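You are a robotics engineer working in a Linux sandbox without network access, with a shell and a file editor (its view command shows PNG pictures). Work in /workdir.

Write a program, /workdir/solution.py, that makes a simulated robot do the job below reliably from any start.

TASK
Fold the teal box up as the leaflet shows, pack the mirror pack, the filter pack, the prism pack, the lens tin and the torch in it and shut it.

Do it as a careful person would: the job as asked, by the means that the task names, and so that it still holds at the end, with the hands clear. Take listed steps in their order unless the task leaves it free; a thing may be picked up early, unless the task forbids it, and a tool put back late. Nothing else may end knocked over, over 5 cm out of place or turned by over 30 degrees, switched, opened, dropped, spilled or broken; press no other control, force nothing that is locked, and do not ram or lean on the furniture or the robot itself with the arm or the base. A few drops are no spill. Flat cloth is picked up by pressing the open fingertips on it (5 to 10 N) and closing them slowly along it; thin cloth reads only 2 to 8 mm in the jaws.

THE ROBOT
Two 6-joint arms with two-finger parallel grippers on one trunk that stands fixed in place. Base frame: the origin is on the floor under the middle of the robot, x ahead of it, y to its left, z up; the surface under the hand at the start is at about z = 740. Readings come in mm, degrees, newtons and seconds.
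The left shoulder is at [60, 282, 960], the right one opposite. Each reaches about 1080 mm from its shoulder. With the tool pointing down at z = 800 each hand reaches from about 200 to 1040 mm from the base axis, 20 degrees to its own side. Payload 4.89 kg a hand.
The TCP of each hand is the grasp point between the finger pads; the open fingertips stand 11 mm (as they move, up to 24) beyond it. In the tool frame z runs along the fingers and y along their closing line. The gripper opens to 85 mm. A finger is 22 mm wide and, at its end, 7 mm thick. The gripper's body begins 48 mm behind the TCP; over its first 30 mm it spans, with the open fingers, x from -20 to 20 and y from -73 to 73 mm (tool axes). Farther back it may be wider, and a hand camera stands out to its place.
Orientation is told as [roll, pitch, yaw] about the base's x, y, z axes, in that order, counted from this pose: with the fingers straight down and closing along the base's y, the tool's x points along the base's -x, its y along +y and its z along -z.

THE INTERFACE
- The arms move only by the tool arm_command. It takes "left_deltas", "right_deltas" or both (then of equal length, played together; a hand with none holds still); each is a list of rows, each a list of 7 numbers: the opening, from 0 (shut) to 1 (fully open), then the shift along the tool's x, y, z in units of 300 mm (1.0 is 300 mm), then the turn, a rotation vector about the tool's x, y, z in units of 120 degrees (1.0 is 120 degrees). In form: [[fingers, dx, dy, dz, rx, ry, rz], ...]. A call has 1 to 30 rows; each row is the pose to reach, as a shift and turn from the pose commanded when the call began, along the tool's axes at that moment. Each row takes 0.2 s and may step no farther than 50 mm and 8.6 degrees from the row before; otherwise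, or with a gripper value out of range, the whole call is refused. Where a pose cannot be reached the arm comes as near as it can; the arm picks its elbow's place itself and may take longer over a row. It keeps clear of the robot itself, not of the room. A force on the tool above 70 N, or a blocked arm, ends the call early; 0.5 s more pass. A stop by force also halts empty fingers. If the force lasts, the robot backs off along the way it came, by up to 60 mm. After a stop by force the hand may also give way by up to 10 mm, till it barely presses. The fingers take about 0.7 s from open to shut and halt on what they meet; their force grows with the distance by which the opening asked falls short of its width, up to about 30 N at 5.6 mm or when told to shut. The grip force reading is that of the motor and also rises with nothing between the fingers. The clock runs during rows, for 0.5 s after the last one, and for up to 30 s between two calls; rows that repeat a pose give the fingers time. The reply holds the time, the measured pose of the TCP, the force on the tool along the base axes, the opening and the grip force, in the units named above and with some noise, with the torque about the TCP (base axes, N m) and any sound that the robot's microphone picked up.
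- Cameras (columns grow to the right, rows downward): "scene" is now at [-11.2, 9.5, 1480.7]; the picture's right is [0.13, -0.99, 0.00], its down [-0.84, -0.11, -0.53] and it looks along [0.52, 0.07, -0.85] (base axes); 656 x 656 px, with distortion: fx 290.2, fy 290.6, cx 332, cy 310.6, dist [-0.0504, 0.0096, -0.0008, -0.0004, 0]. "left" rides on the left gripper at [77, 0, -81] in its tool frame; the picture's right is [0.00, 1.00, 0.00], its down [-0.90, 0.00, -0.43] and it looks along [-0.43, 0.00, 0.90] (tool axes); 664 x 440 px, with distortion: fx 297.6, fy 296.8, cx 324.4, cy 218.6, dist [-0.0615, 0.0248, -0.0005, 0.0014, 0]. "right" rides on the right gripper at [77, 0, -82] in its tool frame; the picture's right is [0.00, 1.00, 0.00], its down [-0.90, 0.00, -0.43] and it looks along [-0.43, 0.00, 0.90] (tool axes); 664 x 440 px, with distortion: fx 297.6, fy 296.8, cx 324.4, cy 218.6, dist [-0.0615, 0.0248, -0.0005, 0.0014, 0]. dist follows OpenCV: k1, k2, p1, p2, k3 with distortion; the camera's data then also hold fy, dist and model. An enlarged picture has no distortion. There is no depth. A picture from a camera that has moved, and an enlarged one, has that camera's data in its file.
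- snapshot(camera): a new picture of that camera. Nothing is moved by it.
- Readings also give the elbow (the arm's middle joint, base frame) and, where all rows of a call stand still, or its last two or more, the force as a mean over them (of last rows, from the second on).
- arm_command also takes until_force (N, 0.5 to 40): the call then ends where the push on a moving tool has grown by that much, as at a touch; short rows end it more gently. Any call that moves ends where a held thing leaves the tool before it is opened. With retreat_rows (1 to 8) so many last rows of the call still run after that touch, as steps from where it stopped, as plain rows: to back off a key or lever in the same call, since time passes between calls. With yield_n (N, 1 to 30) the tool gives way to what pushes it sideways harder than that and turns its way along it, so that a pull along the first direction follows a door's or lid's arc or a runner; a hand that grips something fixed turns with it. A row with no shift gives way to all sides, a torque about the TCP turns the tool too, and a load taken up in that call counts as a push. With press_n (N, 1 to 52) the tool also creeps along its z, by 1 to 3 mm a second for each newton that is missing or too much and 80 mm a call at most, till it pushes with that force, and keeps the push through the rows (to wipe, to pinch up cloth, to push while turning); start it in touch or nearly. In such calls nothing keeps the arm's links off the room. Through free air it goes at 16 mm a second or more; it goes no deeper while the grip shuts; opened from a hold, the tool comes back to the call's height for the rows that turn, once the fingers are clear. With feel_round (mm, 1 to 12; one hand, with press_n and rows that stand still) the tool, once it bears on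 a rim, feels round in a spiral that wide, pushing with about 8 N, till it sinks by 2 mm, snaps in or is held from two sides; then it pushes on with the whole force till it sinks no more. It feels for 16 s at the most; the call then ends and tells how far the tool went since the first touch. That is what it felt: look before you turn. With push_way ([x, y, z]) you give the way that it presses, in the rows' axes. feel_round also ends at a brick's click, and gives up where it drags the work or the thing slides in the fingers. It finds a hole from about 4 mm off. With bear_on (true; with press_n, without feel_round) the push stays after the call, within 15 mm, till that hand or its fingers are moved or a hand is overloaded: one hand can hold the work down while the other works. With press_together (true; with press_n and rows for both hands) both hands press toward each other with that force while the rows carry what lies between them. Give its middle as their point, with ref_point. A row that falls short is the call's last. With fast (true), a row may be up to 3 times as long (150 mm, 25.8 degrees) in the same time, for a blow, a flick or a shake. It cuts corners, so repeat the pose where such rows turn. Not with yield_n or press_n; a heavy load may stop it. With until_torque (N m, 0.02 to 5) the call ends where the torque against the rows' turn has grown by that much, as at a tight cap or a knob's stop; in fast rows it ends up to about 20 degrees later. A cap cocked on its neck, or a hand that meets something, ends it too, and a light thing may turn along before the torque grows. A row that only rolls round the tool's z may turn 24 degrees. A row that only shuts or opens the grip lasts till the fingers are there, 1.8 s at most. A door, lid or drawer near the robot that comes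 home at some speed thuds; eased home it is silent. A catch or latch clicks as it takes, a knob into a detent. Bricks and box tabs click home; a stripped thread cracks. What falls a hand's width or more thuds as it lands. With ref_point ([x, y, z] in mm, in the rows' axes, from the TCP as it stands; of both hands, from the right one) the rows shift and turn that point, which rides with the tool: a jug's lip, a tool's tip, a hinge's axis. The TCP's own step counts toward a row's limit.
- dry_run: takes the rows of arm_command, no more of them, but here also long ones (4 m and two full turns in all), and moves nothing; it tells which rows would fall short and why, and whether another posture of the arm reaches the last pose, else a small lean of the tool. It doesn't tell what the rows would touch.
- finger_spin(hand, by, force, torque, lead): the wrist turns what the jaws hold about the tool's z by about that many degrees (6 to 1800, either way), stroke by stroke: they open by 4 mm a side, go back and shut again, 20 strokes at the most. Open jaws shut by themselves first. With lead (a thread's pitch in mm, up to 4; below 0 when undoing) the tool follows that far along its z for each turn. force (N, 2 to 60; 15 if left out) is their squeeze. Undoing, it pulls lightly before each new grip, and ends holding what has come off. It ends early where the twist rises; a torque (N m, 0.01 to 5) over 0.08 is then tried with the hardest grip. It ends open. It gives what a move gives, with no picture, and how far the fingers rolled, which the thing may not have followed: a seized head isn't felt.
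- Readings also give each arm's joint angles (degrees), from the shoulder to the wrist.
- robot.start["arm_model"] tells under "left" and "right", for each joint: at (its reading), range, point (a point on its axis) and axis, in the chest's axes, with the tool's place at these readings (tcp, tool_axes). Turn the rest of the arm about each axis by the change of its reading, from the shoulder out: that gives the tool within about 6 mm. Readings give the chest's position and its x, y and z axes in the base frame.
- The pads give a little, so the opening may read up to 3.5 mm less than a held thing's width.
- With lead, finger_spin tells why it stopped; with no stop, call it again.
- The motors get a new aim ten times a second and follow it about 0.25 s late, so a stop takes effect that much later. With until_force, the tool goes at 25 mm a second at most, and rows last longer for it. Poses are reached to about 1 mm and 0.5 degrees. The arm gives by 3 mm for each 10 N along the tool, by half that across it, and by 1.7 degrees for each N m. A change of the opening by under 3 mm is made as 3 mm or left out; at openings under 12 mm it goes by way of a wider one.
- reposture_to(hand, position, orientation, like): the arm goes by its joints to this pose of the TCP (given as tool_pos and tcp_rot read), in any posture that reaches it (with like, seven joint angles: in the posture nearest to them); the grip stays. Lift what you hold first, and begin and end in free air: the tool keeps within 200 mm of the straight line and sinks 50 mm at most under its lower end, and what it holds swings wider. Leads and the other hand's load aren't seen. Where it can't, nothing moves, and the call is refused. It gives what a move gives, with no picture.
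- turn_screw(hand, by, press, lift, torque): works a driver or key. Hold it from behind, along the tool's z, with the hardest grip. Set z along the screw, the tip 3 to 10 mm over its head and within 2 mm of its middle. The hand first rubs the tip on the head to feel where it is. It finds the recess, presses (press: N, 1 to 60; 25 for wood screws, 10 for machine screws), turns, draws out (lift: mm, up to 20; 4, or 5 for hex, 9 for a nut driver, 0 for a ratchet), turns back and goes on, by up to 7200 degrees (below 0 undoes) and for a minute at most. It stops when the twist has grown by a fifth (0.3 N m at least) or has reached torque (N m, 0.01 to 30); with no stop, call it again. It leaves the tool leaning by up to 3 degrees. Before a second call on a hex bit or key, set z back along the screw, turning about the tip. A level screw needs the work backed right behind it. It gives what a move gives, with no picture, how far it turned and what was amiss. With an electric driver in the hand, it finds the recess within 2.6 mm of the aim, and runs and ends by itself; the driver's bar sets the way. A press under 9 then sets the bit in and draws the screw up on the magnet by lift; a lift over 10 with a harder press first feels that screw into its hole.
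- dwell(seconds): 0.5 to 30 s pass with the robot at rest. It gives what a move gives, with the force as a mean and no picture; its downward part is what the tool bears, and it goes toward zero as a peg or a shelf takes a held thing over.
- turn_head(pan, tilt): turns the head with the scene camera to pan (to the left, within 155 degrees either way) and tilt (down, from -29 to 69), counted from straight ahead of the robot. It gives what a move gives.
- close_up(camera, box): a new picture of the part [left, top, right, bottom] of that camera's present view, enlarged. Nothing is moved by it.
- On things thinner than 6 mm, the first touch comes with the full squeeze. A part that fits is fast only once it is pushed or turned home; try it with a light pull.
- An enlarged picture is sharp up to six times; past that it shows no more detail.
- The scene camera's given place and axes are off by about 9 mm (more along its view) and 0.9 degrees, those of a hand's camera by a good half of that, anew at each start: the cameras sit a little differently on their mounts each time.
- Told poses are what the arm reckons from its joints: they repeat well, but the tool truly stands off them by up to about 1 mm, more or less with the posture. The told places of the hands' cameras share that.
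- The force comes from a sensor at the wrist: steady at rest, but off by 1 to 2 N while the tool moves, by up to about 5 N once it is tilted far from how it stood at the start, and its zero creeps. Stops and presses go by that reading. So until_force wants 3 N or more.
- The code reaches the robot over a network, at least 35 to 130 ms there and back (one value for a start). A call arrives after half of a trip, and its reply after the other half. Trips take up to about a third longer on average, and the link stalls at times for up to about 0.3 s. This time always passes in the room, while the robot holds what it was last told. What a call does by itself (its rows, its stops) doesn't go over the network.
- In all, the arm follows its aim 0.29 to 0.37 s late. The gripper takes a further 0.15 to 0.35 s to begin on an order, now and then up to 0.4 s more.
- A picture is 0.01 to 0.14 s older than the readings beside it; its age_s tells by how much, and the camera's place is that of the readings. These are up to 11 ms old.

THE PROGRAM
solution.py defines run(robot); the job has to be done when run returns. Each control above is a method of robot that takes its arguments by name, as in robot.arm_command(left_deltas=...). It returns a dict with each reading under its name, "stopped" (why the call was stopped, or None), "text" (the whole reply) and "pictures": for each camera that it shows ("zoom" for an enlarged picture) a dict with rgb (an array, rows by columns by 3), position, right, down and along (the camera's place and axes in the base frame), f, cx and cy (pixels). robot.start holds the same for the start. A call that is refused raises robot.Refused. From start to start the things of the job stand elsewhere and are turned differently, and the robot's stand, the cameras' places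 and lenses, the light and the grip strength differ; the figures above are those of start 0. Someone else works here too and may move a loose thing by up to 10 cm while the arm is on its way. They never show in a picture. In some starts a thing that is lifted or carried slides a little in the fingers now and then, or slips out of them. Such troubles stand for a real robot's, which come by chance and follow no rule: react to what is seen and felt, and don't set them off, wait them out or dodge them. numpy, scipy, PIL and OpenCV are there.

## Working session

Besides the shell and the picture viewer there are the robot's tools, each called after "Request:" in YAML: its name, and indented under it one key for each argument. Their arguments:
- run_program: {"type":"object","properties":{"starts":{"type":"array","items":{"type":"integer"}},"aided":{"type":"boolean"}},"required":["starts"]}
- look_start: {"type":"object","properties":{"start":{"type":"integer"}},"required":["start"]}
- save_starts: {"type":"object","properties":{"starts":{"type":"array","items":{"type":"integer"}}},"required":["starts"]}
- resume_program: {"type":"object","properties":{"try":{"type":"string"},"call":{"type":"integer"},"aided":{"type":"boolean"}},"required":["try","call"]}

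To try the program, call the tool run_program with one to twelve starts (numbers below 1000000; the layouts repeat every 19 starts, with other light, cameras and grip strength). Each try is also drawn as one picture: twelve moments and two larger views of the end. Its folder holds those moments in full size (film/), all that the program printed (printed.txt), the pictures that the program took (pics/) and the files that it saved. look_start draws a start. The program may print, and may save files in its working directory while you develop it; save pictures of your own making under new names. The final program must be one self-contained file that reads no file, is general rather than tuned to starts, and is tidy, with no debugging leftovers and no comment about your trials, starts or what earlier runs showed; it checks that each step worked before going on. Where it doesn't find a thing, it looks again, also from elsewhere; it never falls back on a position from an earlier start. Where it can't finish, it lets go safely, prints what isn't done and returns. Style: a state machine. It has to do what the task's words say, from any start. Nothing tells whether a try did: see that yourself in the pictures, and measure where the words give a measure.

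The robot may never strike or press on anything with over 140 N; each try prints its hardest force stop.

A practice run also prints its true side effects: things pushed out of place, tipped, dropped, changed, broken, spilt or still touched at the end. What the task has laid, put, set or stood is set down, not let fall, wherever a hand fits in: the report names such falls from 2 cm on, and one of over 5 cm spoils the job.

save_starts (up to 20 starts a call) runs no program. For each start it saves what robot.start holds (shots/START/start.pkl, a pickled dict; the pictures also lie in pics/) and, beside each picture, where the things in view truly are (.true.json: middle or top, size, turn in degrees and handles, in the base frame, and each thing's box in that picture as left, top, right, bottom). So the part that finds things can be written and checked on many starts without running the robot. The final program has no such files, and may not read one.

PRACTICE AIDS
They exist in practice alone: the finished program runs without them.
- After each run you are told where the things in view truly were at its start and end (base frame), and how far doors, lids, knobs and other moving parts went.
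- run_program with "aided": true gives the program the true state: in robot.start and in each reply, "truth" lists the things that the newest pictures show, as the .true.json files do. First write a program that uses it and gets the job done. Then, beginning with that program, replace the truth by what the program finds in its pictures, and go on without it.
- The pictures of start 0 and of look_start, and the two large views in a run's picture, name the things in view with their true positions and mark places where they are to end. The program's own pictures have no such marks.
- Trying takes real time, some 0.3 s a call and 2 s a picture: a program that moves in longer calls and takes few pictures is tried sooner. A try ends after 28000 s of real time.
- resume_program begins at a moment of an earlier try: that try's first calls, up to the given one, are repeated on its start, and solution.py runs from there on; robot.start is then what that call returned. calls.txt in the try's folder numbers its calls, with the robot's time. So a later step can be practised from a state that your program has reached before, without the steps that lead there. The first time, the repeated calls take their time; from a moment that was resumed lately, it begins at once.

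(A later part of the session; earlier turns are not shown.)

```bash
cd /workdir && sed -n 420,900p solution.py
```

```text
    return None


def resting_point(view, sighting):
    """The point under a good, on the table where there is wood round it and else on the tray."""
    ring = sighting.middle + np.column_stack([WAYS, np.zeros(len(WAYS))]) * 0.6 * sighting.good.length
    return vec(*sighting.middle[:2], TABLE if sample(view.wood, view.project(ring)).mean() > 0.4 else TRAY)


def find_pack(picture, good, eye):
    """The coloured patch of a top view, if any, whose hull is that of the pack seen from the eye."""
    hue, spread, least = good.colour
    mask = (np.abs(wrap(picture[..., 0] - hue)) < spread) & (picture[..., 1] > least) & (picture[..., 2] > 0.12)
    mask = cv2.morphologyEx(mask.astype(np.uint8), cv2.MORPH_CLOSE, np.ones((3, 3)))
    mask = cv2.morphologyEx(mask, cv2.MORPH_OPEN, np.ones((3, 3)))
    corners = np.array(list(itertools.product((-0.5, 0.5), repeat=2))) * (good.length, good.width)

    def misfit(place, extent):
        top = place[:2] + corners @ turn(Z, place[2])[:2, :2].T
        foot = top + (eye[:2] - top) * good.height / (eye[2] + good.height)
        error = (np.vstack([top, foot]) @ WAYS.T).max(0) - extent
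        return error - 0.5 * error.mean()

    fits = []
    for contour in cv2.findContours(mask, cv2.RETR_EXTERNAL, cv2.CHAIN_APPROX_SIMPLE)[0]:
        hull = cv2.convexHull(contour)
        if 0.6 < cv2.contourArea(hull) / (good.length * good.width) < 2.5:
            extent = (hull[:, 0] @ WAYS.T).max(0)
            fits += [least_squares(misfit, [*hull[:, 0].mean(0), heading], args=(extent,))
                     for heading in (0, 45, 90, 135)]
    best = min(fits, key=lambda result: result.cost, default=None)
    return tuple(best.x) if best and np.sqrt(np.mean(best.fun ** 2)) < 2.5 else None


def rim_match(light, diameter):
    """For each point of a top view, how much of a rim runs round it."""
    slope = np.stack(np.gradient(light)[::-1], -1)
    rim = np.zeros_like(light)
    for x, y in WAYS:
        across = np.abs(slope @ np.float32([x, y])) - 1.5 * np.abs(slope @ np.float32([-y, x]))
        across = np.clip(across / 0.03, -0.3, 1)
        for radius in diameter / 2 - vec(0.5, 1.5, 2.5, 3.5):
            shift = np.float32([[1, 0, -radius * x], [0, 1, -radius * y]])
            rim += cv2.warpAffine(across, shift, light.shape) / (4 * len(WAYS))
    return np.maximum(cv2.GaussianBlur(rim, (0, 0), 0.7), 0)


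def label_match(light):
    """For each point of a top view, how well the ink round it agrees with the two lines on the tin's label."""
    ink = cv2.GaussianBlur(cv2.morphologyEx(light, cv2.MORPH_BLACKHAT, np.ones((9, 9))), (0, 0), 1.2)
    y, x = np.mgrid[-17:18, -17:18]
    disc = np.hypot(x, y) < 17.5
    mean, square = (cv2.filter2D(ink ** power, -1, disc / disc.sum()) for power in (1, 2))
    best = 0
    for c, s in WAYS[:len(WAYS) // 2]:
        lines = (np.abs(x * c + y * s) < 12.5) & (np.abs(np.abs(y * c - x * s) - 4.7) < 3)
        pattern = disc * (lines - lines[disc].mean()) / (lines[disc].std() * disc.sum())
        best = np.maximum(best, cv2.filter2D(ink, -1, pattern))
    return best / np.sqrt(np.abs(square - mean ** 2) + 1e-5)


def find_tin(picture, good):
    """The place in a top view, if any, where a rim runs all round a colourless, labelled lid."""
    light = cv2.GaussianBlur(np.log(picture[..., 2] + 0.05), (0, 0), 0.8)
    plain = cv2.blur(((picture[..., 1] < 0.3) & (picture[..., 2] > 0.15)).astype(np.float32), (29, 29))
    score = rim_match(light, good.width) * label_match(light) * (plain > 0.7)
    row, column = np.unravel_index(score.argmax(), score.shape)
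    return (column, row, None) if score.max() > 0.27 else None


# ---------------------------------------------------------------------------- moving the hands

TIP = 24.0
OPEN = 85.0
HALF_FINGER = 11.0
FINGER_SPAN = 92.0
GIVE = 0.4
DOWN = np.diag([-1.0, 1.0, -1.0])

Pose = namedtuple("Pose", "tip axes opening")


class Trouble(Exception):
    """A step did not go as it should."""


def setback(opening):
    """How far the fingertips draw back from their shut place as they open."""
    return 57 * (0.995 - np.sqrt(1 - (opening / 114 - 0.101) ** 2))


def fingers_at(point, axes, opening):
    """The pose whose opened fingertips lie to both sides of a point."""
    return Pose(point + axes[:, 2] * setback(opening), axes, opening)


def upright(yaw, lean=0.0, toward=0.0):
    """Tool axes with the fingers down and the hand leaning toward a heading."""
    return turn(turn(Z, toward) @ Y, lean) @ turn(Z, yaw) @ DOWN


def shifted(pose, shift):
    return pose._replace(tip=pose.tip + shift)


def backed(pose, distance):
    return shifted(pose, -distance * pose.axes[:, 2])


def at_height(pose, z):
    return pose._replace(tip=vec(pose.tip[0], pose.tip[1], z))


def between(a, b, part):
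    return Pose(a.tip + part * (b.tip - a.tip), a.axes @ rotation(part * rotation_vector(a.axes.T @ b.axes)), b.opening)


def from_shoulder(hand, point):
    return point[:2] - (60.0, 420.0 * SIGN[hand])


def bearing(hand, point):
    """The tool's yaw over a point when the wrist is in the middle of its range."""
    x, y = from_shoulder(hand, point)
    return np.degrees(np.arctan2(y, x) + SIGN[hand] * np.arcsin(min(1, 133 / np.hypot(x, y))))


def wrist_yaw(hand, pose):
    """The tool's yaw, counted on from the middle of the wrist's range."""
    q = pose.axes @ DOWN
    middle = bearing(hand, pose.tip)
    return middle + wrap(np.degrees(np.arctan2(q[1, 0] - q[0, 1], q[0, 0] + q[1, 1])) - middle)


def route(hand, start, goal, height):
    """The way to a pose at a height, with the wrist turning inside its range."""
    ends = [at_height(pose, max(height, pose.tip[2])) for pose in (start, goal)]
    yaws = [wrist_yaw(hand, pose) for pose in ends]
    middle = between(*(pose._replace(axes=turn(Z, -yaw) @ pose.axes) for pose, yaw in zip(ends, yaws)), 0.5)
    return [ends[0], middle._replace(axes=turn(Z, np.mean(yaws)) @ middle.axes), ends[1], goal]


class Arms:
    """Moves the hands through poses of the base frame and keeps what is commanded and what was read."""

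    def __init__(self, robot):
        self.robot, self.reading = robot, robot.start
        self.pose = {hand: self.measured(hand) for hand in HANDS}
        self.clicks = 0

    def measured(self, hand):
        axes = Rotation.from_euler("xyz", self.reading[f"{hand}_tcp_rot"], degrees=True).as_matrix() @ DOWN
        return Pose(self.reading[f"{hand}_tool_pos"] + TIP * axes[:, 2], axes, min(OPEN, self.opening(hand)))

    def opening(self, hand):
        return self.reading[f"{hand}_opening"]

    def force(self, hand):
        return vec(*self.reading[f"{hand}_wrist_force"])

    def note(self, reply):
        self.reading = reply
        self.clicks += sum(line.count("click") for line in reply["text"].splitlines() if "heard" in line)
        return reply

    def resync(self, hand):
        self.pose[hand] = self.measured(hand)._replace(opening=self.pose[hand].opening)

    def deltas(self, rows):
        def row(start, pose):
            shift = start.axes.T @ (backed(pose, TIP).tip - backed(start, TIP).tip) / 300
            return [float(n) for n in (pose.opening / OPEN, *shift, *rotation_vector(start.axes.T @ pose.axes) / 120)]

        return {f"{hand}_deltas": [row(self.pose[hand], pose) for pose in poses] for hand, poses in rows.items()}

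    def rows(self, ways, step, swing):
        """The ways, cut into rows of at most a step and a swing, the hands in time with each other."""
        rows = {hand: [self.pose[hand]] for hand in ways}
        for goals in zip(*ways.values()):
            legs = [(poses[-1], goal) for poses, goal in zip(rows.values(), goals)]
            size = max(max(np.linalg.norm(b.tip - a.tip) / step,
                           np.linalg.norm(rotation_vector(a.axes.T @ b.axes)) / swing) for a, b in legs)
            count = max(1, int(np.ceil(size - 0.01)))
            for poses, (a, b) in zip(rows.values(), legs):
                poses += [between(a, b, (k + 1) / count) for k in range(count)]
        return {hand: poses[1:] for hand, poses in rows.items()}

    def move(self, ways, step=40.0, swing=8.0, rest=0):
        """Take each hand along its way; a stop because the fingers lost touch with something is passed over."""
        rows = self.rows({hand: way + way[-1:] * rest for hand, way in ways.items()}, step, swing)
        stops = 0
        while any(rows.values()):
            part = {hand: poses[:20] for hand, poses in rows.items()}
            reply = self.note(self.robot.arm_command(**self.deltas(part)))
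            stop = reply["stopped"]
            if not stop and "out of reach" not in reply["text"]:
                self.pose.update({hand: poses[-1] for hand, poses in part.items()})
                rows = {hand: poses[20:] for hand, poses in rows.items()}
                continue
            for hand in HANDS if stop else ways:
                self.resync(hand)
            stops += 1
            if "left the tool" not in (stop or "") or stops > 5:
                raise Trouble(stop or "a pose is out of reach")
            done = int(re.search(r"row (\d+)|$", stop).group(1) or 0)
            rows = self.rows({hand: poses[done:] or poses[-1:] for hand, poses in rows.items()}, step, swing)

    def touch(self, hand, goal, force=3.0):
        """Go straight toward a pose till something is felt; tells whether it was."""
        start = self.pose[hand]
        rows = self.rows({hand: [goal]}, max(4.0, np.linalg.norm(goal.tip - start.tip) / 29), 8.0)
        stop = self.note(self.robot.arm_command(**self.deltas(rows), until_force=force))["stopped"]
        way = goal.tip - start.tip
        self.pose[hand] = between(start, goal, (self.measured(hand).tip - start.tip) @ way / (way @ way) if stop else 1)
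        if stop and "as was asked" not in stop:
            self.resync(hand)
            raise Trouble(stop)
        return bool(stop)

    def bear_down(self, hand, force):
        """Press straight down with a force, and keep pressing till the hand is moved."""
        down = [float(n) for n in -self.pose[hand].axes[2]]
        rows = self.deltas({hand: [self.pose[hand]] * 3})
        self.note(self.robot.arm_command(**rows, press_n=force, bear_on=True, push_way=down))

    def grip(self, hand, opening):
        self.move({hand: [self.pose[hand]._replace(opening=opening)]}, rest=1)
        return self.opening(hand)

    def rise(self, hand, height):
        """Lift a hand straight up out of touch, and take up its pose afresh if it has strayed from the commanded."""
        if self.pose[hand].tip[2] < height - 1:
            clear = at_height(self.pose[hand], min(height, self.pose[hand].tip[2] + 25))
            self.move({hand: [between(self.pose[hand], clear, 0.5), clear, at_height(clear, height)]}, rest=1)
        if np.linalg.norm(self.measured(hand).tip - self.pose[hand].tip) > 2.5:
            self.resync(hand)

    def travel(self, hand, goal, height):
        self.rise(hand, height)
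        self.move({hand: route(hand, self.pose[hand], goal, height)[1:]}, step=45, rest=1)

    def can_reach(self, ways):
        return "short" not in self.robot.dry_run(**self.deltas(ways))["text"]

    def wait(self, seconds):
        self.note(self.robot.dwell(seconds=seconds))


# ---------------------------------------------------------------------------- poses in the box frame

def placed(box, pose):
    """A pose of the box frame in the base frame."""
    return Pose(box.to_base(pose.tip), box.axes @ pose.axes, pose.opening)


def holding_pose(u, v, toward, lean):
    """The shut fingertips on the box's floor, the hand leaning out of the other's way."""
    return Pose(vec(u, v, CARD + HALF_FINGER * cos_sin(lean)[1]), upright(toward + 180, lean, toward), 0.0)


class Crease(namedtuple("Crease", "point out length camera_side")):
    """A crease of the flat blank, on whose panel the open hand works with the narrow faces of both fingers."""

    def pose(self, first, second=None):
        """The fingertips at these (distance, height) from the crease."""
        first, second = (self.out * distance + Z * height for distance, height in (first, second or first))
        y = -self.camera_side * unit(FINGER_SPAN * np.cross(Z, self.out) + first - second)
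        x = unit(np.cross(Z, y))
        middle = self.point + (first + second) / 2 + self.out * HALF_FINGER
        return fingers_at(middle, np.column_stack([x, y, np.cross(x, y)]), OPEN)

    def under(self, angle, radius, drop):
        """The fingertips under the panel's edge as it swings up."""
        c, s = cos_sin(angle)
        return self.pose((radius * c + s * CARD / 2, radius * s - drop))

    def over(self, angle, radius, height=0.0):
        """The fingertips on the outside of a panel that is bent past the upright about a crease at a height."""
        c, s = cos_sin(angle)
        return self.pose((radius * c + s * CARD / 2, height + radius * s + (1 - c) * CARD / 2))


def side_crease(side, u=0.0):
    return Crease(vec(u, SIGN[side] * HALF_WIDTH, 0), SIGN[side] * Y, 48.3, 1)


FRONT_CREASE = Crease(-HALF_LENGTH * X, -X, FRONT_EDGE - HALF_LENGTH, 1)
LID_CREASE = Crease(LID_HINGE * X, X, FLAP_EDGE - LID_HINGE, -1)


def ear_pose(side, end, angle, last):
    """The shut fingers behind an ear of a raised side, turned as they are to be at the last angle."""
    def way(angle):
        c, s = cos_sin(angle)
        return vec(end * c, -SIGN[side] * s, 0)

    push, normal = way(last + 90), way(angle + 90)
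    axes = axes_from(-push, 0.09 * push - Z)
    thickness = HALF_FINGER * abs(axes[:, 0] @ normal) + 13 * abs(axes[:, 1] @ normal) + CARD / 2
    return Pose(vec(end * EAR_HINGE, SIGN[side] * 87.5, 15) + 42 * way(angle) - thickness * normal, axes, 0.0)


# The inner pad's u, the fingertips' w and the opening that roll the inner wall down.
ROLL = [(-100, 82, 60), (-63, 71, 55), (-55, 55, 55), (-54.5, 42.4, 55), (-55.5, 40, 44), (-59.6, 32.5, 35),
        (-61, 20, 32), (-65, 13, 28), (-70, 10, 23), (-75, 10, 18), (-80, 10, 13)]


def astride_pose(u, w, opening):
    """The fingers astride the front wall, the inner one's pad at u."""
    return fingers_at(vec(u - opening / 2, -10, w), upright(90), opening)


def lid_frame(wall, lid):
    """The middle of the lid's crease, the way along the lid and the way off its inner face."""
    c, s = cos_sin(wall)
    crease = vec(HALF_LENGTH + WALL * c, 0, CARD / 2 + WALL * s)
    c, s = cos_sin(wall + lid)
    return crease, vec(c, 0, s), vec(-s, 0, c)


def wing_pinch(side, wall, lid, angle, opening, slant):
    """A wing at an angle between the pads, the hand slanting toward the lid's free end."""
    crease, along, inward = lid_frame(wall, lid)
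    out = vec(*cos_sin(angle)) @ (SIGN[side] * Y, inward)
    c, s = cos_sin(slant)
    tip = crease + 120 * along + SIGN[side] * WING_HINGE * Y + (14 + HALF_FINGER * s) * out
    return Pose(tip, axes_from(out, -c * out - s * along), opening)


def flap_pinch(wall, lid, angle, opening):
    """The flap at an angle between the pads, the hand slanting to the left."""
    crease, along, inward = lid_frame(wall, lid)
    out = vec(*cos_sin(angle)) @ (along, inward)
    c, s = cos_sin(35)
    return Pose(crease + LID_LENGTH * along + 20 * Y + (14 + HALF_FINGER * s) * out,
                axes_from(Y, -c * out - s * Y), opening)


def corner_pose(crease, out, inward, up, angle, depth, slant):
    """One fingertip on the lid's outside and one on that of a tab, which hangs on a crease at an angle."""
    c, s = cos_sin(angle)
    reach = depth * c + s * CARD / 2
    c, s = cos_sin(35)
    opening = (depth + CARD / 2) / s
    across, down = out * c + inward * s, inward * c - out * s
    middle = crease + out * (reach - opening * c) - inward * CARD / 2 + across * opening / 2
    c, s = cos_sin(slant)
    return fingers_at(middle - 9 * abs(s) * down, axes_from(up * c + down * s, down * c - up * s), opening)


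def wing_corner(side, wall, lid, angle, slant=0.0, place=120.0):
    crease, along, inward = lid_frame(wall, lid)
    out = SIGN[side] * Y
    return corner_pose(crease + place * along + WING_HINGE * out, out, inward, along, angle, 25, slant)


def flap_corner(wall, lid, angle):
    crease, along, inward = lid_frame(wall, lid)
    return corner_pose(crease + LID_LENGTH * along - 30 * Y, along, inward, -Y, angle, 26, 35)


def back_stop_pose(u, w):
    """The open fingers behind the back wall."""
    return fingers_at(vec(u + 10, -10, w), upright(0, 25, 0), OPEN)


# ---------------------------------------------------------------------------- the job

EARS = [(side, end) for side in ("right", "left") for end in ("front", "back")]
FOLDING_PLACE = (515.0, 288.0)
PACKING_PLACE = (440.0, 290.0)
LOOKOUTS = [(400, -110), (530, -110), (400, 100), (300, -60), (430, -300), (400, 290), (300, 150)]
SPRUNG_OPEN = {"back wall": 43, "lid": 33, "left wing": 72, "right wing": 72, "flap": 72}
SETTING_TIME = 10
LEAST_WIDTH = 10


class Job:
    """The robot's skills with the box, and what is known of the box and the goods."""

    def __init__(self, robot):
        self.robot, self.arms = robot, Arms(robot)
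        self.mounts = {hand: np.zeros(6) for hand in HANDS}
        self.box, self.expected, self.table_views = None, {}, []
        self.packed, self.astray = set(), {}
        self.misses, self.wrong_sightings = Counter(), Counter()
        self.tab_presses, self.flap_went_down = 0, False

    # ------------------------------------------------------------------------ moving about the box

    def placed(self, pose):
        return placed(self.box, pose)

    def go(self, hand, *poses, **how):
        self.arms.move({hand: [self.placed(pose) for pose in poses]}, **how)

    def go_both(self, *pairs, **how):
        self.arms.move({hand: [self.placed(pose) for pose in way] for hand, way in zip(HANDS, zip(*pairs))}, **how)

    def headroom(self):
        return max(self.box.outline_points()[:, 2].max() + 50, TABLE + 110)

    def travel(self, hand, pose, height=None):
        self.arms.travel(hand, self.placed(pose), self.headroom() if height is None else TABLE + height)

    def park(self, hand):
        x, y = (450, 570) if hand == "left" else (440, min(self.box["y"], 290) - 350)
        pose = Pose(vec(x, y, TABLE + 190), upright(bearing(hand, self.box.origin)), OPEN)
        self.arms.travel(hand, pose, self.headroom() if hand == "left" else TABLE + 130)

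    def clear_hands(self):
        """Park the right hand; the left one goes first where it is over it."""
        if self.arms.pose["right"].tip[2] < min(TABLE + 100, self.arms.pose["left"].tip[2]):
            self.park("left")
        self.park("right")

    def let_go(self):
        """Free both hands of whatever they pinch or press; a good is set down first."""
        for hand in HANDS:
            pose, width = self.arms.pose[hand], self.arms.opening(hand)
            if pose.opening == 0 and width > LEAST_WIDTH:
                self.arms.touch(hand, at_height(pose, TABLE))
            if pose.opening == 0 and width > 1.5:
                self.arms.grip(hand, max(30.0, width + 8))
            self.arms.move({hand: [backed(self.arms.pose[hand], 45)]}, step=15, rest=1)
            self.arms.resync(hand)

    # ------------------------------------------------------------------------ looking

    def view(self, camera):
        picture = self.robot.snapshot(camera=camera)["pictures"][camera]
        return View(camera, picture, self.mounts.get(camera, np.zeros(6)))

    def view_from(self, hand, tip, yaw, height=None):
        middle = bearing(hand, tip)
        pose = Pose(tip, upright(middle + np.clip(wrap(yaw - middle), -155, 155)), OPEN)
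        self.arms.travel(hand, pose, height or tip[2])
        return self.view(hand)

    def search_table(self, box):
        """Roughly where the box is, by the head's camera; the head turns where it doesn't see it."""
        for pan in (None, 15, 40, -10):
            if pan is not None:
                self.arms.note(self.robot.turn_head(pan=pan, tilt=58))
            found, score = search_place(self.view("scene"), box.changed({"x": 520, "y": 200}), 400, 180)
            if score > 0.55:
                return found
        raise Trouble("the box is not in sight")

    def find_blank(self):
        """Find the flat blank, and from views of it how the cameras sit on the hands."""
        box = self.box = self.search_table(Box(dict.fromkeys(PLACE + HINGES, 0.0)))
        self.park("right")
        views = [self.view_from("left", box.to_base((75, 0, 290)), box["heading"] - 90)]
        x, y, _ = box.to_base((FLAP_EDGE - FRONT_EDGE) * X)
        guesses = box, box.changed({"x": x, "y": y, "heading": wrap(box["heading"] + 180)})
        box = best_match(views, [fit(views, search_place(views[0], guess, 120, 18)[0]) for guess in guesses], reach=4.0)
        views += [self.view_from("left", box.to_base((150, 0, 200)), box["heading"]),
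                  self.view_from("left", box.to_base((0, 0, 220)), box["heading"] + 90)]
        self.park("left")
        middle = box.to_base(50 * X)
        views += [self.view_from("right", middle + (-20, -140, 250), 90),
                  self.view_from("right", middle + (-60, -60, 190), 0),
                  self.view_from("right", box.to_base((-60, -80, 100)), 20)]
        box = fit(views, box, mounts=self.mounts)
        if min(agreement([view], box).mean() for view in views) < 0.7:
            raise Trouble("the views of the blank don't agree")
        self.box, self.table_views = box, views

    def inspect(self):
        """Clear the hands and measure the box: its place, the creases just worked on and what is in it."""
        self.clear_hands()
        for _ in range(3):
            shape = self.box.to_box(self.box.changed(self.expected).outline_points())
            (front, _, _), (back, _, top) = shape.min(0), shape.max(0)
            height = max(240, top + 60, self.headroom() - TABLE)
            views = [self.view_from("left", self.box.to_base((u, v, height)), self.box["heading"] + yaw)
                     for u, v, yaw in (((front + back) / 2, 25, -90), (front + 115, 0, 0))]
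            box = measure(views, self.box, self.expected)
            if agreement(views, box).mean() < 0.6:
                box = self.measure_afresh(views)
```

```bash
cd /workdir && sed -n 900,1506p solution.py
```

```text
                box = self.measure_afresh(views)
            if agreement(views, box).mean() >= 0.6:
                self.box, self.expected = box, {}
                self.check_goods(views)
                return
            self.park("left")
            self.box = self.search_table(self.box)
        raise Trouble("the box doesn't look as it should")

    def measure_afresh(self, views):
        """Measure a box that is not as expected: it may have been moved, or its lid may have sprung open."""
        boxes = []
        for expected in [self.expected] + [SPRUNG_OPEN] * bool(self.box["flap"] > 45):
            places = [search_place(views[0], box, 130, 42)[0] for box in (self.box, self.box.changed(expected))]
            boxes += [measure(views, box, expected) for box in (self.box, *places)]
        return best_match(views, boxes)

    def confirm(self, hand):
        """Check, from where a hand is about to work, that the box has not been moved."""
        views = [self.view(hand)]
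        guesses = self.box, search_place(views[0], self.box, 100, 12)[0]
        box = best_match(views, [fit(views, guess, reaches=(8, 5, 3)) for guess in guesses], reach=3.0)
        if agreement(views, box, reach=3.0).mean() < 0.25 or np.linalg.norm(box.origin - self.box.origin) > 10:
            raise Trouble("the box is not where it was")

    def check_goods(self, views):
        """Note which goods the views show on their spots in the open box, and which lie astray in it."""
        self.astray = {}
        if self.box["flap"] < 50 or self.box["back wall"] > 65:
            return
        for name, view in itertools.product(GOODS, views):
            sighting = find_good(view, GOODS[name], self.box.to_base(CARD * Z), 75)
            if sighting and np.abs(self.box.to_box(sighting.middle)[:2]).max() < 80:
                self.astray[name] = sighting
        for name, sighting in list(self.astray.items()):
            self.packed.discard(name)
            if self.is_on_spot(sighting) or self.misses[name] > 3:
                self.packed.add(name)
                del self.astray[name]

    def is_on_spot(self, sighting):
        askew = 0 if sighting.heading is None else wrap(sighting.heading - self.box["heading"], 180)
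        return np.linalg.norm(self.box.to_box(sighting.middle)[:2] - sighting.good.spot) < 9 and abs(askew) < 20

    # ------------------------------------------------------------------------ moving the box

    def is_at(self, place):
        return np.linalg.norm(self.box.origin[:2] - place) < 10 and abs(self.box["heading"]) < 4

    def finger_room(self, box, crease):
        """How much of the table, where the fingers come down beside a flat panel, is taken."""
        spots = [crease.point + crease.out * (crease.length + d) + np.cross(Z, crease.out) * t
                 for d in range(8, 42, 6) for t in range(-60, 61, 10)]
        return obstructed(self.table_views, box.to_base(spots)).mean()

    def second_side_place(self):
        """The folding place, or one farther left where the right hand would have no room there."""
        def crowding(place):
            return round(self.finger_room(self.box.changed(dict(zip(PLACE, (*place, 0)))), side_crease("right")), 2)

        places = [vec(*FOLDING_PLACE) + vec(-4, 16) * k for k in range(4)]
        return min(places, key=crowding) if "right" in self.flat_sides() else places[0]

    def sliding_way(self, place, pinch):
        """The box's places on a way to a place that sweeps over least of what else is on the table."""
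        start, goal = vec(*(self.box[key] for key in PLACE)), vec(*place, 0)
        shape = self.box.to_box(self.box.outline_points()) * (1.04, 1.08, 0)

        def way(x, y, turned):
            via = vec(*(start + goal)[:2] / 2 + (x, y), start[2] * (1 - turned))
            stations = np.vstack([np.linspace(start, via, 6)[1:], np.linspace(via, goal, 6)[1:]])
            return [self.box.changed(dict(zip(PLACE, station))) for station in stations]

        def cost(via):
            boxes = way(*via)
            nearest = min(np.linalg.norm(from_shoulder("left", box.to_base(pinch.tip))) for box in boxes)
            swept = obstructed(self.table_views, np.array([box.to_base(shape) for box in boxes])).sum()
            return swept + max(0, 320 - nearest) * 10 + np.hypot(*via[:2]) / 20 + 6 * abs(via[2] - 0.5)

        return way(*min(itertools.product((-50, 0, 50), (0, 40, 80), (0.1, 0.5, 0.9)), key=cost))

    def slide_box(self, place):
        """Take the box by a raised side and slide it to a place."""
        side = "left" if self.box["left side"] > 70 else "right"
        lean = 30 * cos_sin(self.box[f"{side} side"])[0]
        pinch = Pose(vec(40, SIGN[side] * (HALF_WIDTH + 0.5), 18), upright(0), 0.0)
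        beside = shifted(pinch, SIGN[side] * lean * Y)._replace(opening=32.0)
        self.travel("left", shifted(beside, 60 * Z))
        self.confirm("left")
        self.go("left", shifted(beside, 40 * Z))
        if self.arms.touch("left", self.placed(beside), 4.0):
            raise Trouble("the fingers don't get astride the side")
        self.go("left", pinch, rest=1)
        if not 1.5 < self.arms.opening("left") < 6:
            raise Trouble("the side is not in the fingers")
        boxes = self.sliding_way(place, pinch)
        self.box = boxes[-1]
        way = [placed(box, shifted(pinch, 2 * Z)) for box in boxes] + [self.placed(pinch)]
        self.arms.move({"left": way}, step=20, swing=5)
        self.arms.grip("left", 32.0)

    # ------------------------------------------------------------------------ folding

    def hold_down(self, holder, hold, force, hover):
        """Pin the floor with one hand and bring the other to hover over its work."""
        worker = OTHER[holder]
        goals = {holder: shifted(hold, 60 * Z), worker: hover}
        for hand in HANDS:
            self.travel(hand, goals[hand], None if hand == "left" else 130)
        if not self.arms.touch(holder, self.placed(shifted(hold, -6 * Z)), 4.0):
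            raise Trouble("the floor of the box is not felt")
        if abs(self.arms.pose[holder].tip[2] - TABLE - hold.tip[2]) > 4:
            raise Trouble("the finger has met something else than the floor")
        self.arms.bear_down(holder, force)
        self.confirm(worker)

    def pry_up(self, hand, crease, angle, push):
        """Get both fingertips under a panel's edge; returns the crease as felt and how far in they are.

        One finger lifts the edge by friction while the other waits on the table, then they change over.
        """
        edge = crease.length
        self.go(hand, crease.pose((edge + 7, 12)))
        if not self.arms.touch(hand, self.placed(crease.pose((edge + 7, -5)))):
            raise Trouble("the table is not felt")
        level = self.arms.pose[hand].tip[2] - self.placed(crease.pose((edge + 7, 0))).tip[2]
        if level > 2.2:
            raise Trouble("the fingers have come down on something")
        crease = crease._replace(point=crease.point + level * Z)
        near, far = edge - push * GIVE, edge + 4
        if edge * cos_sin(angle)[1] > 5:
            self.go(hand, crease.pose((near, 0.5)), step=3)
            return crease, near
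        self.go(hand, crease.pose((edge + 5, -0.4), (edge + 12, 0.8)), step=4, rest=1)
        unloaded = self.arms.force(hand)
        self.go(hand, crease.pose((near, -0.4), (far, 0.8)), step=2, rest=1)
        felt = (self.arms.force(hand) - unloaded) @ self.box.axes @ crease.out
        slack = np.clip((push - felt) * GIVE, -1.5, 2.5)
        near, far = near - slack, far - slack
        self.go(hand, crease.pose((near, -0.4), (far, 0.8)), step=1, rest=1)
        self.go(hand, crease.pose((near, 6), (far, 0.5)), step=1, rest=1)
        for places in (((near, 6), (far, 6)), ((far, 0.5), (near, 0.5))):
            self.go(hand, *(crease.pose(place, (near, 0.5)) for place in places), step=1, swing=1.5, rest=1)
        return crease, near

    def flat_sides(self):
        return [side for side in HANDS if self.box[f"{side} side"] < 72]

    def side_plan(self, lifter, side, u):
        crease = side_crease(side, u)
        return lifter, side, crease, holding_pose(u / 2, -30 * SIGN[side], -90 * SIGN[side], 20)

    def raise_first_side(self):
        """Raise the side that has room beside it and that the arms reach where the blank lies."""
        plans = [self.side_plan("left" if (self.box.axes @ Y)[1] * SIGN[side] > 0 else "right", side, u)
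                 for side in HANDS for u in (0, 28, -28)]

        def cost(plan):
            lifter, _, crease, _ = plan
            reach = np.linalg.norm(from_shoulder(lifter, self.box.to_base(crease.pose((55, 0)).tip)))
            return 20 * self.finger_room(self.box, crease) + abs(crease.point[0]) / 200 + abs(reach - 560) / 1000

        for hand in HANDS:
            self.park(hand)
        for lifter, side, crease, hold in sorted(plans, key=cost):
            poses = {lifter: [crease.pose((55, 130)), crease.pose((62, -5)), crease.over(152, 40)],
                     OTHER[lifter]: [shifted(hold, 60 * Z), hold, hold]}
            ways = {hand: route(hand, self.arms.pose[hand], self.placed(way[0]), TABLE + 130)[1:]
                    + [self.placed(pose) for pose in way[1:]] for hand, way in poses.items()}
            if self.arms.can_reach(ways):
                return self.raise_side(lifter, side, crease, hold)
        raise Trouble("no side of the blank is in reach")

    def raise_second_side(self):
        side = min(self.flat_sides(), key=lambda side: self.box[f"{side} side"])
        self.raise_side(*self.side_plan(side, side, 0))

    def raise_side(self, hand, side, crease, hold):
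        """Lift a side and bend it far past the upright, so that it springs back to stand."""
        self.expected = {f"{side} side": 86, f"{side} front ear": -12, f"{side} back ear": -12}
        self.hold_down(OTHER[hand], hold, 30, crease.pose((55, 130)))
        crease, radius = self.pry_up(hand, crease, self.box[f"{side} side"], 11)
        self.go(hand, *(crease.under(angle, radius, 5.5) for angle in range(10, 51, 5)), crease.pose((12, 30)), step=4)
        self.go(hand, *(crease.over(angle, 40.3) for angle in (*range(90, 147, 8), 152)), step=6, rest=1)
        self.arms.wait(SETTING_TIME)
        self.go(hand, *(crease.over(angle, 40.3) for angle in range(152, 89, -10)),
                crease.pose((15, 38)), crease.pose((30, 42)), crease.pose((30, 90)), step=12)

    def open_ears(self):
        return [(side, end) for side, end in EARS if self.box[f"{side} {end} ear"] < 68]

    def fold_ears(self):
        """Sweep the open ears of one side inward, which pushes the side out; then set it upright again."""
        hand = self.open_ears()[0][0]
        ends = [end for side, end in self.open_ears() if side == hand]
        self.expected = {f"{hand} side": 87, **{f"{hand} {end} ear": 83 for end in ends}}
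        hover = Pose(vec(0, SIGN[hand] * 130, 170), upright(-90 * SIGN[hand]), OPEN)
        self.hold_down(OTHER[hand], holding_pose(0, -30 * SIGN[hand], -90 * SIGN[hand], 20), 25, hover)
        for end in ends:
            way, last = (-1, 137) if end == "front" else (1, 145)
            self.travel(hand, ear_pose(hand, way, -40, last), 75)
            self.go(hand, *(ear_pose(hand, way, a, last) for a in (*range(-24, last, 12), last)), step=10, rest=1)
            self.arms.wait(SETTING_TIME)
            self.go(hand, *(ear_pose(hand, way, a, last) for a in (*range(last, 62, -15), 62)), step=15)
        beside = side_crease(hand).pose((16, 38))
        self.travel(hand, beside, 90)
        self.arms.touch(hand, self.placed(side_crease(hand).over(100, 40)), 5.0)
        self.arms.wait(3)
        self.go(hand, beside, shifted(beside, 70 * Z), step=15)

    def raise_front_wall(self):
        """Lift the front wall and bend its top over the ears."""
        self.expected = {"front wall": 52, "wall top": 31, "inner wall": 16}
        self.hold_down("left", holding_pose(35, 30, 70, 25), 30, FRONT_CREASE.pose((110, 130)))
        crease, radius = self.pry_up("right", FRONT_CREASE, self.box["front wall"], 8)
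        angles = (6, 10, 14, 18, 22, 28, 34, 40, 50, 60, 70, 80, 90)
        radii = np.interp(angles, (6, 22), (radius, crease.length - 2))
        self.go("right", *(crease.under(a, radius, 6 + a / 12) for a, radius in zip(angles, radii)), step=6)
        self.go("right", *(crease.over(angle, 44, 47.8) for angle in (110, 135, 160, 180)), step=6, rest=1)
        self.arms.wait(SETTING_TIME)
        self.go("right", *(crease.over(angle, 44, 47.8) for angle in (160, 135, 110)),
                crease.pose((10, 90)), crease.pose((55, 85)), crease.pose((65, 120)), step=12)

    def front_stands(self):
        return self.box["front wall"] > 80 and self.box["wall top"] + self.box["inner wall"] > 160

    def front_is_locked(self):
        """The wall stays up, and both tabs were heard to click home or have been pressed three times."""
        if self.arms.clicks >= 2:
            return self.box["front wall"] > 80
        return self.front_stands() and self.tab_presses >= 3

    def roll_front_wall(self):
        """Roll the inner wall down between the fingers, then press its tabs into their slots."""
        self.expected = {"front wall": 89, "wall top": 89, "inner wall": 90}
        self.hold_down("left", holding_pose(35, 30, 70, 25), 35, Pose(vec(-130, -30, 170), upright(90), OPEN))
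        if not self.front_stands():
            self.arms.clicks = self.tab_presses = 0
            edge = self.box.to_box(self.box.outline_points()[EDGE_PANEL == list(PANELS).index("inner wall")])
            u, _, w = edge[edge[:, 2].argmax()]
            self.go("right", astride_pose(u - 25, 130, 60), astride_pose(u - 25, min(w - 14, 80), 60))
            self.go("right", astride_pose(*ROLL[0]), step=12)
        self.go("right", astride_pose(*ROLL[1]), step=12, rest=1)
        for stage in ROLL[2:]:
            self.go("right", astride_pose(*stage), step=4, rest=1)
            if self.arms.force("right")[2] > 32:
                raise Trouble("a finger has landed on the front wall")
        self.squeeze_front_wall()
        self.press_tabs()

    def squeeze_front_wall(self):
        """The tabs drag on the floor at the end, so the hand helps the fingers by pulling till the wall is shut."""
        before = OPEN
        for pull in (0, 2, 4, 6, 8, 10):
            self.go("right", astride_pose(-85.5 - pull, 9, 5), step=2, rest=4)
            if self.arms.opening("right") < 9.7 or before < 11:
                break
            before = self.arms.opening("right")
        shut = self.arms.opening("right") < 12.5
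        self.go("right", astride_pose(-85.5, 9, 5), step=2)
        self.arms.grip("right", 34.0)
        self.arms.rise("right", TABLE + 85)
        if not shut:
            raise Trouble("the inner wall doesn't go home")
        self.box = self.box.changed({f"{side} {part}": 89 for side in HANDS for part in ("side", "front ear")})
< truncated lines 266-303 >
...npinch(self):
        self.arms.grip("left", 30.0)
        self.arms.move({"left": [backed(self.arms.pose["left"], 75)]})

    def raise_back_wall(self):
        """Swing the back wall upright by the lid's left wing."""
        wall, lid = self.box["back wall"], self.box["lid"]
        self.expected = {"back wall": 41, "lid": lid + 3, "left wing": 14}
        self.hold_under_lid()
        self.pinch(wing_pinch("left", wall, lid, 15, 44.0, 45))
        self.go("left", *(wing_pinch("left", angle, lid, 15, 0.0, 45) for angle in np.linspace(wall, 90, 14)), rest=1)
        self.arms.wait(SETTING_TIME)
        self.go("left", *(wing_pinch("left", angle, lid + 4, 15, 0.0, 45) for angle in range(80, 39, -10)))
        self.unpinch()

    def flat_wings(self):
        return [side for side in HANDS if self.box[f"{side} wing"] < 58]

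    def fold_wing(self):
        side = self.flat_wings()[0]
        wall, lid, start = self.box["back wall"], self.box["lid"], self.box[f"{side} wing"]
        slant = 45 if side == "left" else 50
        self.expected = {"back wall": wall, "lid": lid, f"{side} wing": 70}
        self.hold_under_lid()
        self.pinch(wing_pinch(side, wall, lid, start, 50.0, slant))
        self.go("left", *(wing_pinch(side, wall, lid, a, 0.0, slant) for a in np.linspace(start, 128, 9)), rest=1)
        self.arms.wait(3)
        self.go("left", *(wing_pinch(side, wall, lid, a, 0.0, slant) for a in (110, 90, 70)))
        self.unpinch()

    def fold_flap(self):
        """Roll the flap inward; the lid is let down meanwhile, to keep the wrist in its range, and is kept taut."""
        wall, lid, start = self.box["back wall"], self.box["lid"], self.box["flap"]
        self.expected = {"back wall": 34, "lid": 24, "flap": 73}

        def rolled(angle, lowered):
            pose = flap_pinch(wall + (25 - wall) * lowered, lid + (12.5 - lid) * lowered, angle, 0.0)
            return shifted(pose, lowered * vec(1.4, 0, 1))

        self.hold_under_lid()
        self.pinch(flap_pinch(wall, lid, start, 50.0))
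        self.go("left", *(rolled(start + (125 - start) * part, part) for part in np.linspace(0, 1, 8)), rest=1)
        self.arms.wait(SETTING_TIME)
        self.go("left", rolled(110, 0.88), rolled(90, 0.7), rolled(74, 0.3))
        self.unpinch()

    # ------------------------------------------------------------------------ packing

    def unpacked(self):
        return [name for name in GOODS if name not in self.packed]

    def search_good(self, name):
        """Look for a good from one lookout after another; a sighting that proved wrong shifts their order."""
        for x, y in np.roll(LOOKOUTS, -self.wrong_sightings[name], 0):
            view = self.view_from("right", vec(x, y, TABLE + 280), 0)
            sighting = find_good(view, GOODS[name], vec(x + 20, y, TRAY), 280)
            if sighting:
                return sighting._replace(middle=resting_point(view, sighting))
        raise Trouble(f"the {name} is not in sight")

    def look_closely(self, name, near, hover):
        """Find a good under a hovering pose; where glare hides it, look from beside that pose and come back."""
        for shift in ((0, 0, 0), (0, 70, 30), (0, -70, 30), (-60, 0, 30)):
            self.arms.travel("right", shifted(hover, shift), hover.tip[2] + shift[2])
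            sighting = find_good(self.view("right"), GOODS[name], near, 25)
            if sighting:
                if any(shift):
                    self.arms.travel("right", hover, hover.tip[2])
                return sighting
        self.wrong_sightings[name] += 1
        raise Trouble(f"the {name} is not where it was")

    def take(self, name, sighting, by_its_ends):
        """Pick a good up after a last look from right over it; returns how it lay."""
        for _ in range(4):
            good, aimed = sighting.good, sighting
            heading = self.box["heading"] if aimed.heading is None else aimed.heading
            span = good.length if by_its_ends else good.width
            yaw = 10 + wrap(heading + 90 * by_its_ends - 10, 180)
            grasp = fingers_at(aimed.middle + (good.height - 12) * Z, upright(yaw), span)._replace(opening=span + 16)
            sighting = self.look_closely(name, aimed.middle, shifted(grasp, 55 * Z))
            turned = 0 if sighting.heading is None else wrap(sighting.heading - heading, 180)
            if np.linalg.norm(sighting.middle - aimed.middle) < 2.5 and abs(turned) < 3 and sighting.good == good:
                break
        self.misses[name] += 1
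        if self.arms.touch("right", shifted(grasp, sighting.middle - aimed.middle)):
            raise Trouble(f"the fingers don't get round the {name}")
        if self.arms.grip("right", 0.0) < LEAST_WIDTH:
            raise Trouble(f"the {name} is not in the fingers")
        self.misses[name] = 0
        return sighting

    def carry(self, pose):
        self.arms.move({"right": [pose]}, step=25, swing=6, rest=1)
        if self.arms.opening("right") < LEAST_WIDTH:
            raise Trouble("a good has slipped out of the fingers")

    def set_down(self, pose):
        """Lower a good till it stands, and open the fingers."""
        self.arms.touch("right", shifted(pose, -7 * Z))
        self.arms.grip("right", self.arms.opening("right") + 7)

    def pack_good(self):
        """Carry the next good low over the table, lift it over the wall and set it down on its spot.

        One that the fingers didn't get round is taken by its ends and first laid on the free table.
        """
        name = self.unpacked()[0]
        by_its_ends = self.misses[name] % 2 == 1
        self.park("left")
        sighting = self.astray.get(name) or self.search_good(name)
        if self.is_on_spot(sighting):
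            self.packed.add(name)
            return
        foot, _, good = self.take(name, sighting, by_its_ends)
        grasp = self.arms.pose["right"]
        hold = grasp.tip[2] - foot[2]
        low, high = TABLE + hold + 35, TABLE + hold + 60
        from_outside = self.box.to_box(foot)[1] < -HALF_WIDTH
        self.carry(at_height(grasp, low if from_outside else high))
        if by_its_ends:
            free = self.placed(Pose(vec(0, -155, hold), upright(90), 0.0))
            self.carry(at_height(free, self.arms.pose["right"].tip[2]))
            self.set_down(free)
            return
        if from_outside:
            self.carry(at_height(self.placed(Pose(vec(good.spot[0], -135, 0), upright(0), 0.0)), low))
        spot = self.aim_at_spot(good, hold)
        self.carry(at_height(self.arms.pose["right"], high))
        self.carry(at_height(spot, high))
        self.set_down(spot)

    def aim_at_spot(self, good, hold):
        """The pose that puts a good on its spot, by how the box stands and how the good sits in the fingers."""
        self.confirm("right")
        pose = self.arms.pose["right"]
        foot = pose.tip - hold * Z
        held = find_good(self.view("right"), good, foot, 15) or Sighting(foot, None, good)
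        askew = 0 if held.heading is None else np.clip(wrap(held.heading - wrist_yaw("right", pose), 180), -12, 12)
        slid = np.clip((held.middle - foot) @ pose.axes[:, 0], -12, 12)
        spot = self.placed(Pose(vec(*good.spot, CARD + hold), upright(-askew), 0.0))
        return shifted(spot, -slid * spot.axes[:, 0])

    # ------------------------------------------------------------------------ shutting

    def lid_angle(self):
        return self.box["back wall"] + self.box["lid"]

    def flap_is_in(self):
        return self.lid_angle() > (165 if self.flap_went_down else 169)

    def is_shut(self):
        return self.lid_angle() > 175 and self.box["flap"] > 45

    def guide_wings_in(self):
        """Bring the lid over with a hand on each corner, pressing the wings in so that they enter the box."""
        def corner(side, wall, lid, wing):
            slant = np.interp(wall + lid, (48, 66, 86, 104, 118, 128, 136), (68, 60, 45, 30, 15, 5, 0))
            return wing_corner(side, wall, lid, wing, slant, np.interp(wall + lid, (48, 104), (100, 120)))

        wall, lid = min(self.box["back wall"] - 2, 60), min(self.box["lid"] - 8, 44)
        self.expected = {"back wall": 89, "lid": 70, "left wing": 88, "right wing": 88}
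        beside = shifted(corner("left", wall, lid, 40), 65 * Y)
        self.travel("left", shifted(beside, vec(-25, 10, 40)))
        self.go("left", beside, corner("left", wall, lid, 58), step=20)
        stages = [stage for stage in ((40, 26), (50, 36), (60, 44)) if sum(stage) >= wall + lid]
        self.go("left", *(corner("left", *stage, 58) for stage in stages), step=15, rest=1)
        self.travel("right", shifted(corner("right", 58, 42, 40), -45 * Y), 200)
        self.go("right", corner("right", 60, 44, 58), step=20, rest=1)
        try:
            for stage in ((62, 45), (70, 48), (76, 52), (80, 56), (83, 60), (85, 65), (86, 70)):
                self.go_both([corner(side, *stage, 94) for side in HANDS], step=7, rest=1)
                if max(np.linalg.norm(self.arms.force(hand)) for hand in HANDS) > 20:
                    raise Trouble("a wing has caught on a side")
            for stage in ((86, 73, 70), (86, 78, 60)):
                self.go_both([corner(side, *stage) for side in HANDS], step=6, rest=1)
        finally:
            self.arms.move({hand: [backed(self.arms.pose[hand], 50)] for hand in HANDS}, step=20)

    def tuck_flap(self):
        """Hold the lid down, set the left hand behind the box, bend the flap in and lower it behind the front wall."""
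        lid = self.lid_angle() - 90
        level = np.clip(lid - 3, 68, 75)
        self.expected = {"back wall": 89, "lid": 81, "flap": 94}
        self.flap_went_down = False
        self.travel("left", back_stop_pose(120, 110))
        self.go("left", back_stop_pose(115, 36))
        way = [flap_corner(89, lid - 4, 55), flap_corner(90, level, 60)]
        self.travel("right", backed(way[0], 45), 180)
        self.go("right", *way, step=10, rest=1)
        self.go("left", back_stop_pose(HALF_LENGTH + 0.4, 36), step=5, rest=1)
        unloaded = self.arms.force("right")
        for stage in ((level, 80), (level, 95), (level, 108), (level / 2 + 39, 106), (78, 106), (80.5, 106)):
            way.append(flap_corner(90, *stage))
            self.go("right", way[-1], step=6, rest=1)
            if np.linalg.norm(self.arms.force("right") - unloaded) > 11:
                self.go("right", *reversed(way), step=6)
                raise Trouble("the flap has caught on the front wall")
        self.flap_went_down = True
        self.go("right", flap_corner(90, 80.5, 88), step=6, rest=1)
        self.arms.move({"right": [backed(self.arms.pose["right"], 45)]}, step=20)
        self.go("left", back_stop_pose(112, 40), step=5)

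    def press_lid(self):
        self.expected = {"back wall": 88, "lid": 92, "flap": 88}
        press = Pose(vec(-65, 0, 54), upright(90, 20, -100), 0.0)
        self.park("left")
        self.travel("right", shifted(press, 45 * Z), 110)
        self.arms.touch("right", self.placed(press), 14.0)
        self.arms.wait(2)
        self.arms.rise("right", TABLE + 110)


# ---------------------------------------------------------------------------- the state machine

class State(Enum):
    FIND_BLANK = "finding the blank"
    FIRST_SIDE = "raising the first side"
    SECOND_SIDE = "raising the second side"
    EARS = "folding the ears in"
    FRONT_WALL = "raising the front wall"
    ROLL = "rolling the front wall in and locking its tabs"
    LID = "lifting the lid"
    BACK_WALL = "raising the back wall"
    WINGS = "folding the wings"
    FLAP = "folding the flap"
    PACK = "packing the goods"
    WINGS_IN = "guiding the wings into the box"
    FLAP_IN = "tucking the flap in"
    SHUT = "pressing the lid shut"


ORDER = list(State)


def folding_place(job):
    return FOLDING_PLACE


def packing_place(job):
    return PACKING_PLACE


# What a state does, how often it may do so, where the box has to stand for it and how to tell that it is done.
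Rule = namedtuple("Rule", "action attempts place is_done")
RULES = {
    State.FIND_BLANK: Rule(Job.find_blank, 4, None, lambda job: bool(job.table_views)),
    State.FIRST_SIDE: Rule(Job.raise_first_side, 6, None, lambda job: len(job.flat_sides()) < 2),
    State.SECOND_SIDE: Rule(Job.raise_second_side, 8, Job.second_side_place, lambda job: not job.flat_sides()),
    State.EARS: Rule(Job.fold_ears, 8, folding_place, lambda job: not job.open_ears()),
    State.FRONT_WALL: Rule(Job.raise_front_wall, 6, folding_place, lambda job: job.box["front wall"] > 30),
    State.ROLL: Rule(Job.roll_front_wall, 5, folding_place, Job.front_is_locked),
    State.LID: Rule(Job.lift_lid, 8, packing_place, lambda job: job.lid_angle() > 14),
    State.BACK_WALL: Rule(Job.raise_back_wall, 5, packing_place, lambda job: job.box["back wall"] > 26),
    State.WINGS: Rule(Job.fold_wing, 7, packing_place, lambda job: not job.flat_wings()),
    State.FLAP: Rule(Job.fold_flap, 5, packing_place, lambda job: job.box["flap"] > 58),
    State.PACK: Rule(Job.pack_good, 20, packing_place, lambda job: not job.unpacked()),
    State.WINGS_IN: Rule(Job.guide_wings_in, 4, packing_place, lambda job: job.lid_angle() > 138),
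    State.FLAP_IN: Rule(Job.tuck_flap, 5, None, Job.flap_is_in),
    State.SHUT: Rule(Job.press_lid, 3, None, Job.is_shut),
}


def attempt(job, action, *arguments):
    """Run an action; where it goes wrong, say why and free the hands."""
    try:
        action(job, *arguments)
        return True
    except (Trouble, job.robot.Refused) as trouble:
        print(f"{action.__name__}: {trouble}")
    try:
        job.let_go()
    except (Trouble, job.robot.Refused) as trouble:
        print(f"let_go: {trouble}")
    return False


def step(job, state):
    """Do a state's action once, or first bring the box to its place; then look at what came of it."""
    rule = RULES[state]
    if rule.place and not job.is_at(rule.place(job)):
        attempt(job, Job.slide_box, rule.place(job))
    else:
        attempt(job, rule.action)
    return state is State.FIND_BLANK or any(attempt(job, Job.inspect) for _ in range(2))


def next_state(job, state):
    """The first state from this one on that is not done; a lid that has come open again leads back."""
    first = min(ORDER.index(state), ORDER.index(State.WINGS_IN))
    return next((state for state in ORDER[first:] if not RULES[state].is_done(job)), None)


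def run(robot):
    job, attempts = Job(robot), Counter()
    state = next_state(job, ORDER[0])
    while state and attempts[state] < RULES[state].attempts and step(job, state):
        attempts[state] += 1
        state = next_state(job, state)
    for hand in HANDS if job.box else ():
        attempt(job, Job.park, hand)
    if state:
        print("Not done: " + "; ".join(left.value for left in ORDER[ORDER.index(state):]) + ".")
    else:
        print("The box is packed and shut.")
```

```bash
cd /workdir && cat > dev/packed.py <<'E'
import sys,glob,re,os
from PIL import Image, ImageDraw
run=sys.argv[1]; back=int(sys.argv[2]) if len(sys.argv)>2 else 8
ds=sorted(glob.glob(f'runs/{run}_start*'))
W,H=442,293
m=Image.new('RGB',(W*3,H*((len(ds)+2)//3)))
for i,d in enumerate(ds):
    ps=sorted(glob.glob(d+'/pics/*_left.png'),key=lambda p:int(os.path.basename(p).split('_')[0]))
    p=ps[-back]
    im=Image.open(p).convert('RGB').resize((W,H))
    ImageDraw.Draw(im).text((4,4),d[5:]+' '+os.path.basename(p),fill=(255,255,0))
    m.paste(im,(W*(i%3),H*(i//3)))
m.save('/tmp/m.png')
E
python3 dev/packed.py 064 7; head -c 1500 runs/064_start210/calls.txt
```

```text
1 0.1 s snapshot
2 3.5 s arm_command
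3 6.8 s arm_command
4 6.9 s snapshot
5 10.7 s arm_command
6 10.9 s snapshot
7 12.5 s arm_command
8 16.2 s arm_command
9 16.3 s snapshot
10 20.8 s arm_command
11 22.4 s arm_command
12 24.8 s arm_command
13 25.0 s snapshot
14 28.6 s arm_command
15 28.8 s snapshot
16 30.9 s arm_command
17 31.0 s snapshot
18 33.1 s arm_command
19 34.8 s arm_command
20 37.6 s arm_command
21 37.8 s dry_run
22 41.0 s arm_command
23 43.8 s arm_command
24 48.0 s arm_command
25 49.5 s arm_command
26 49.6 s snapshot
27 51.1 s arm_command
28 53.0 s arm_command
29 54.2 s arm_command
30 56.3 s arm_command
31 57.5 s arm_command
32 59.3 s arm_command
33 62.4 s arm_command
34 65.0 s arm_command
35 68.6 s arm_command
36 71.9 s arm_command
37 82.6 s dwell
38 87.3 s arm_command
39 89.0 s arm_command
40 91.8 s arm_command
41 94.4 s arm_command
42 96.5 s arm_command
43 96.6 s snapshot
44 100.3 s arm_command
45 100.4 s snapshot
46 103.0 s arm_command
47 103.2 s snapshot
48 104.4 s arm_command
49 107.2 s arm_command
50 108.4 s arm_command
51 112.6 s arm_command
52 115.0 s arm_command
53 117.6 s arm_command
54 120.0 s arm_command
55 123.7 s arm_command
56 123.8 s snapshot
57 127.5 s arm_command
58 127.6 s snapshot
59 131.4 s arm_command
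60 134.4 s arm_command
61 138.8 s arm_command
62 140.2 s arm_command
63 140.4 s snapshot
64 142.0 s arm_command
65 143.9 s arm_command
66 145.1 s arm_command
67 147.1 s arm_command
68 148.4 s arm_command
69 150.3 s arm_command
70 153.3 s arm_comman
```

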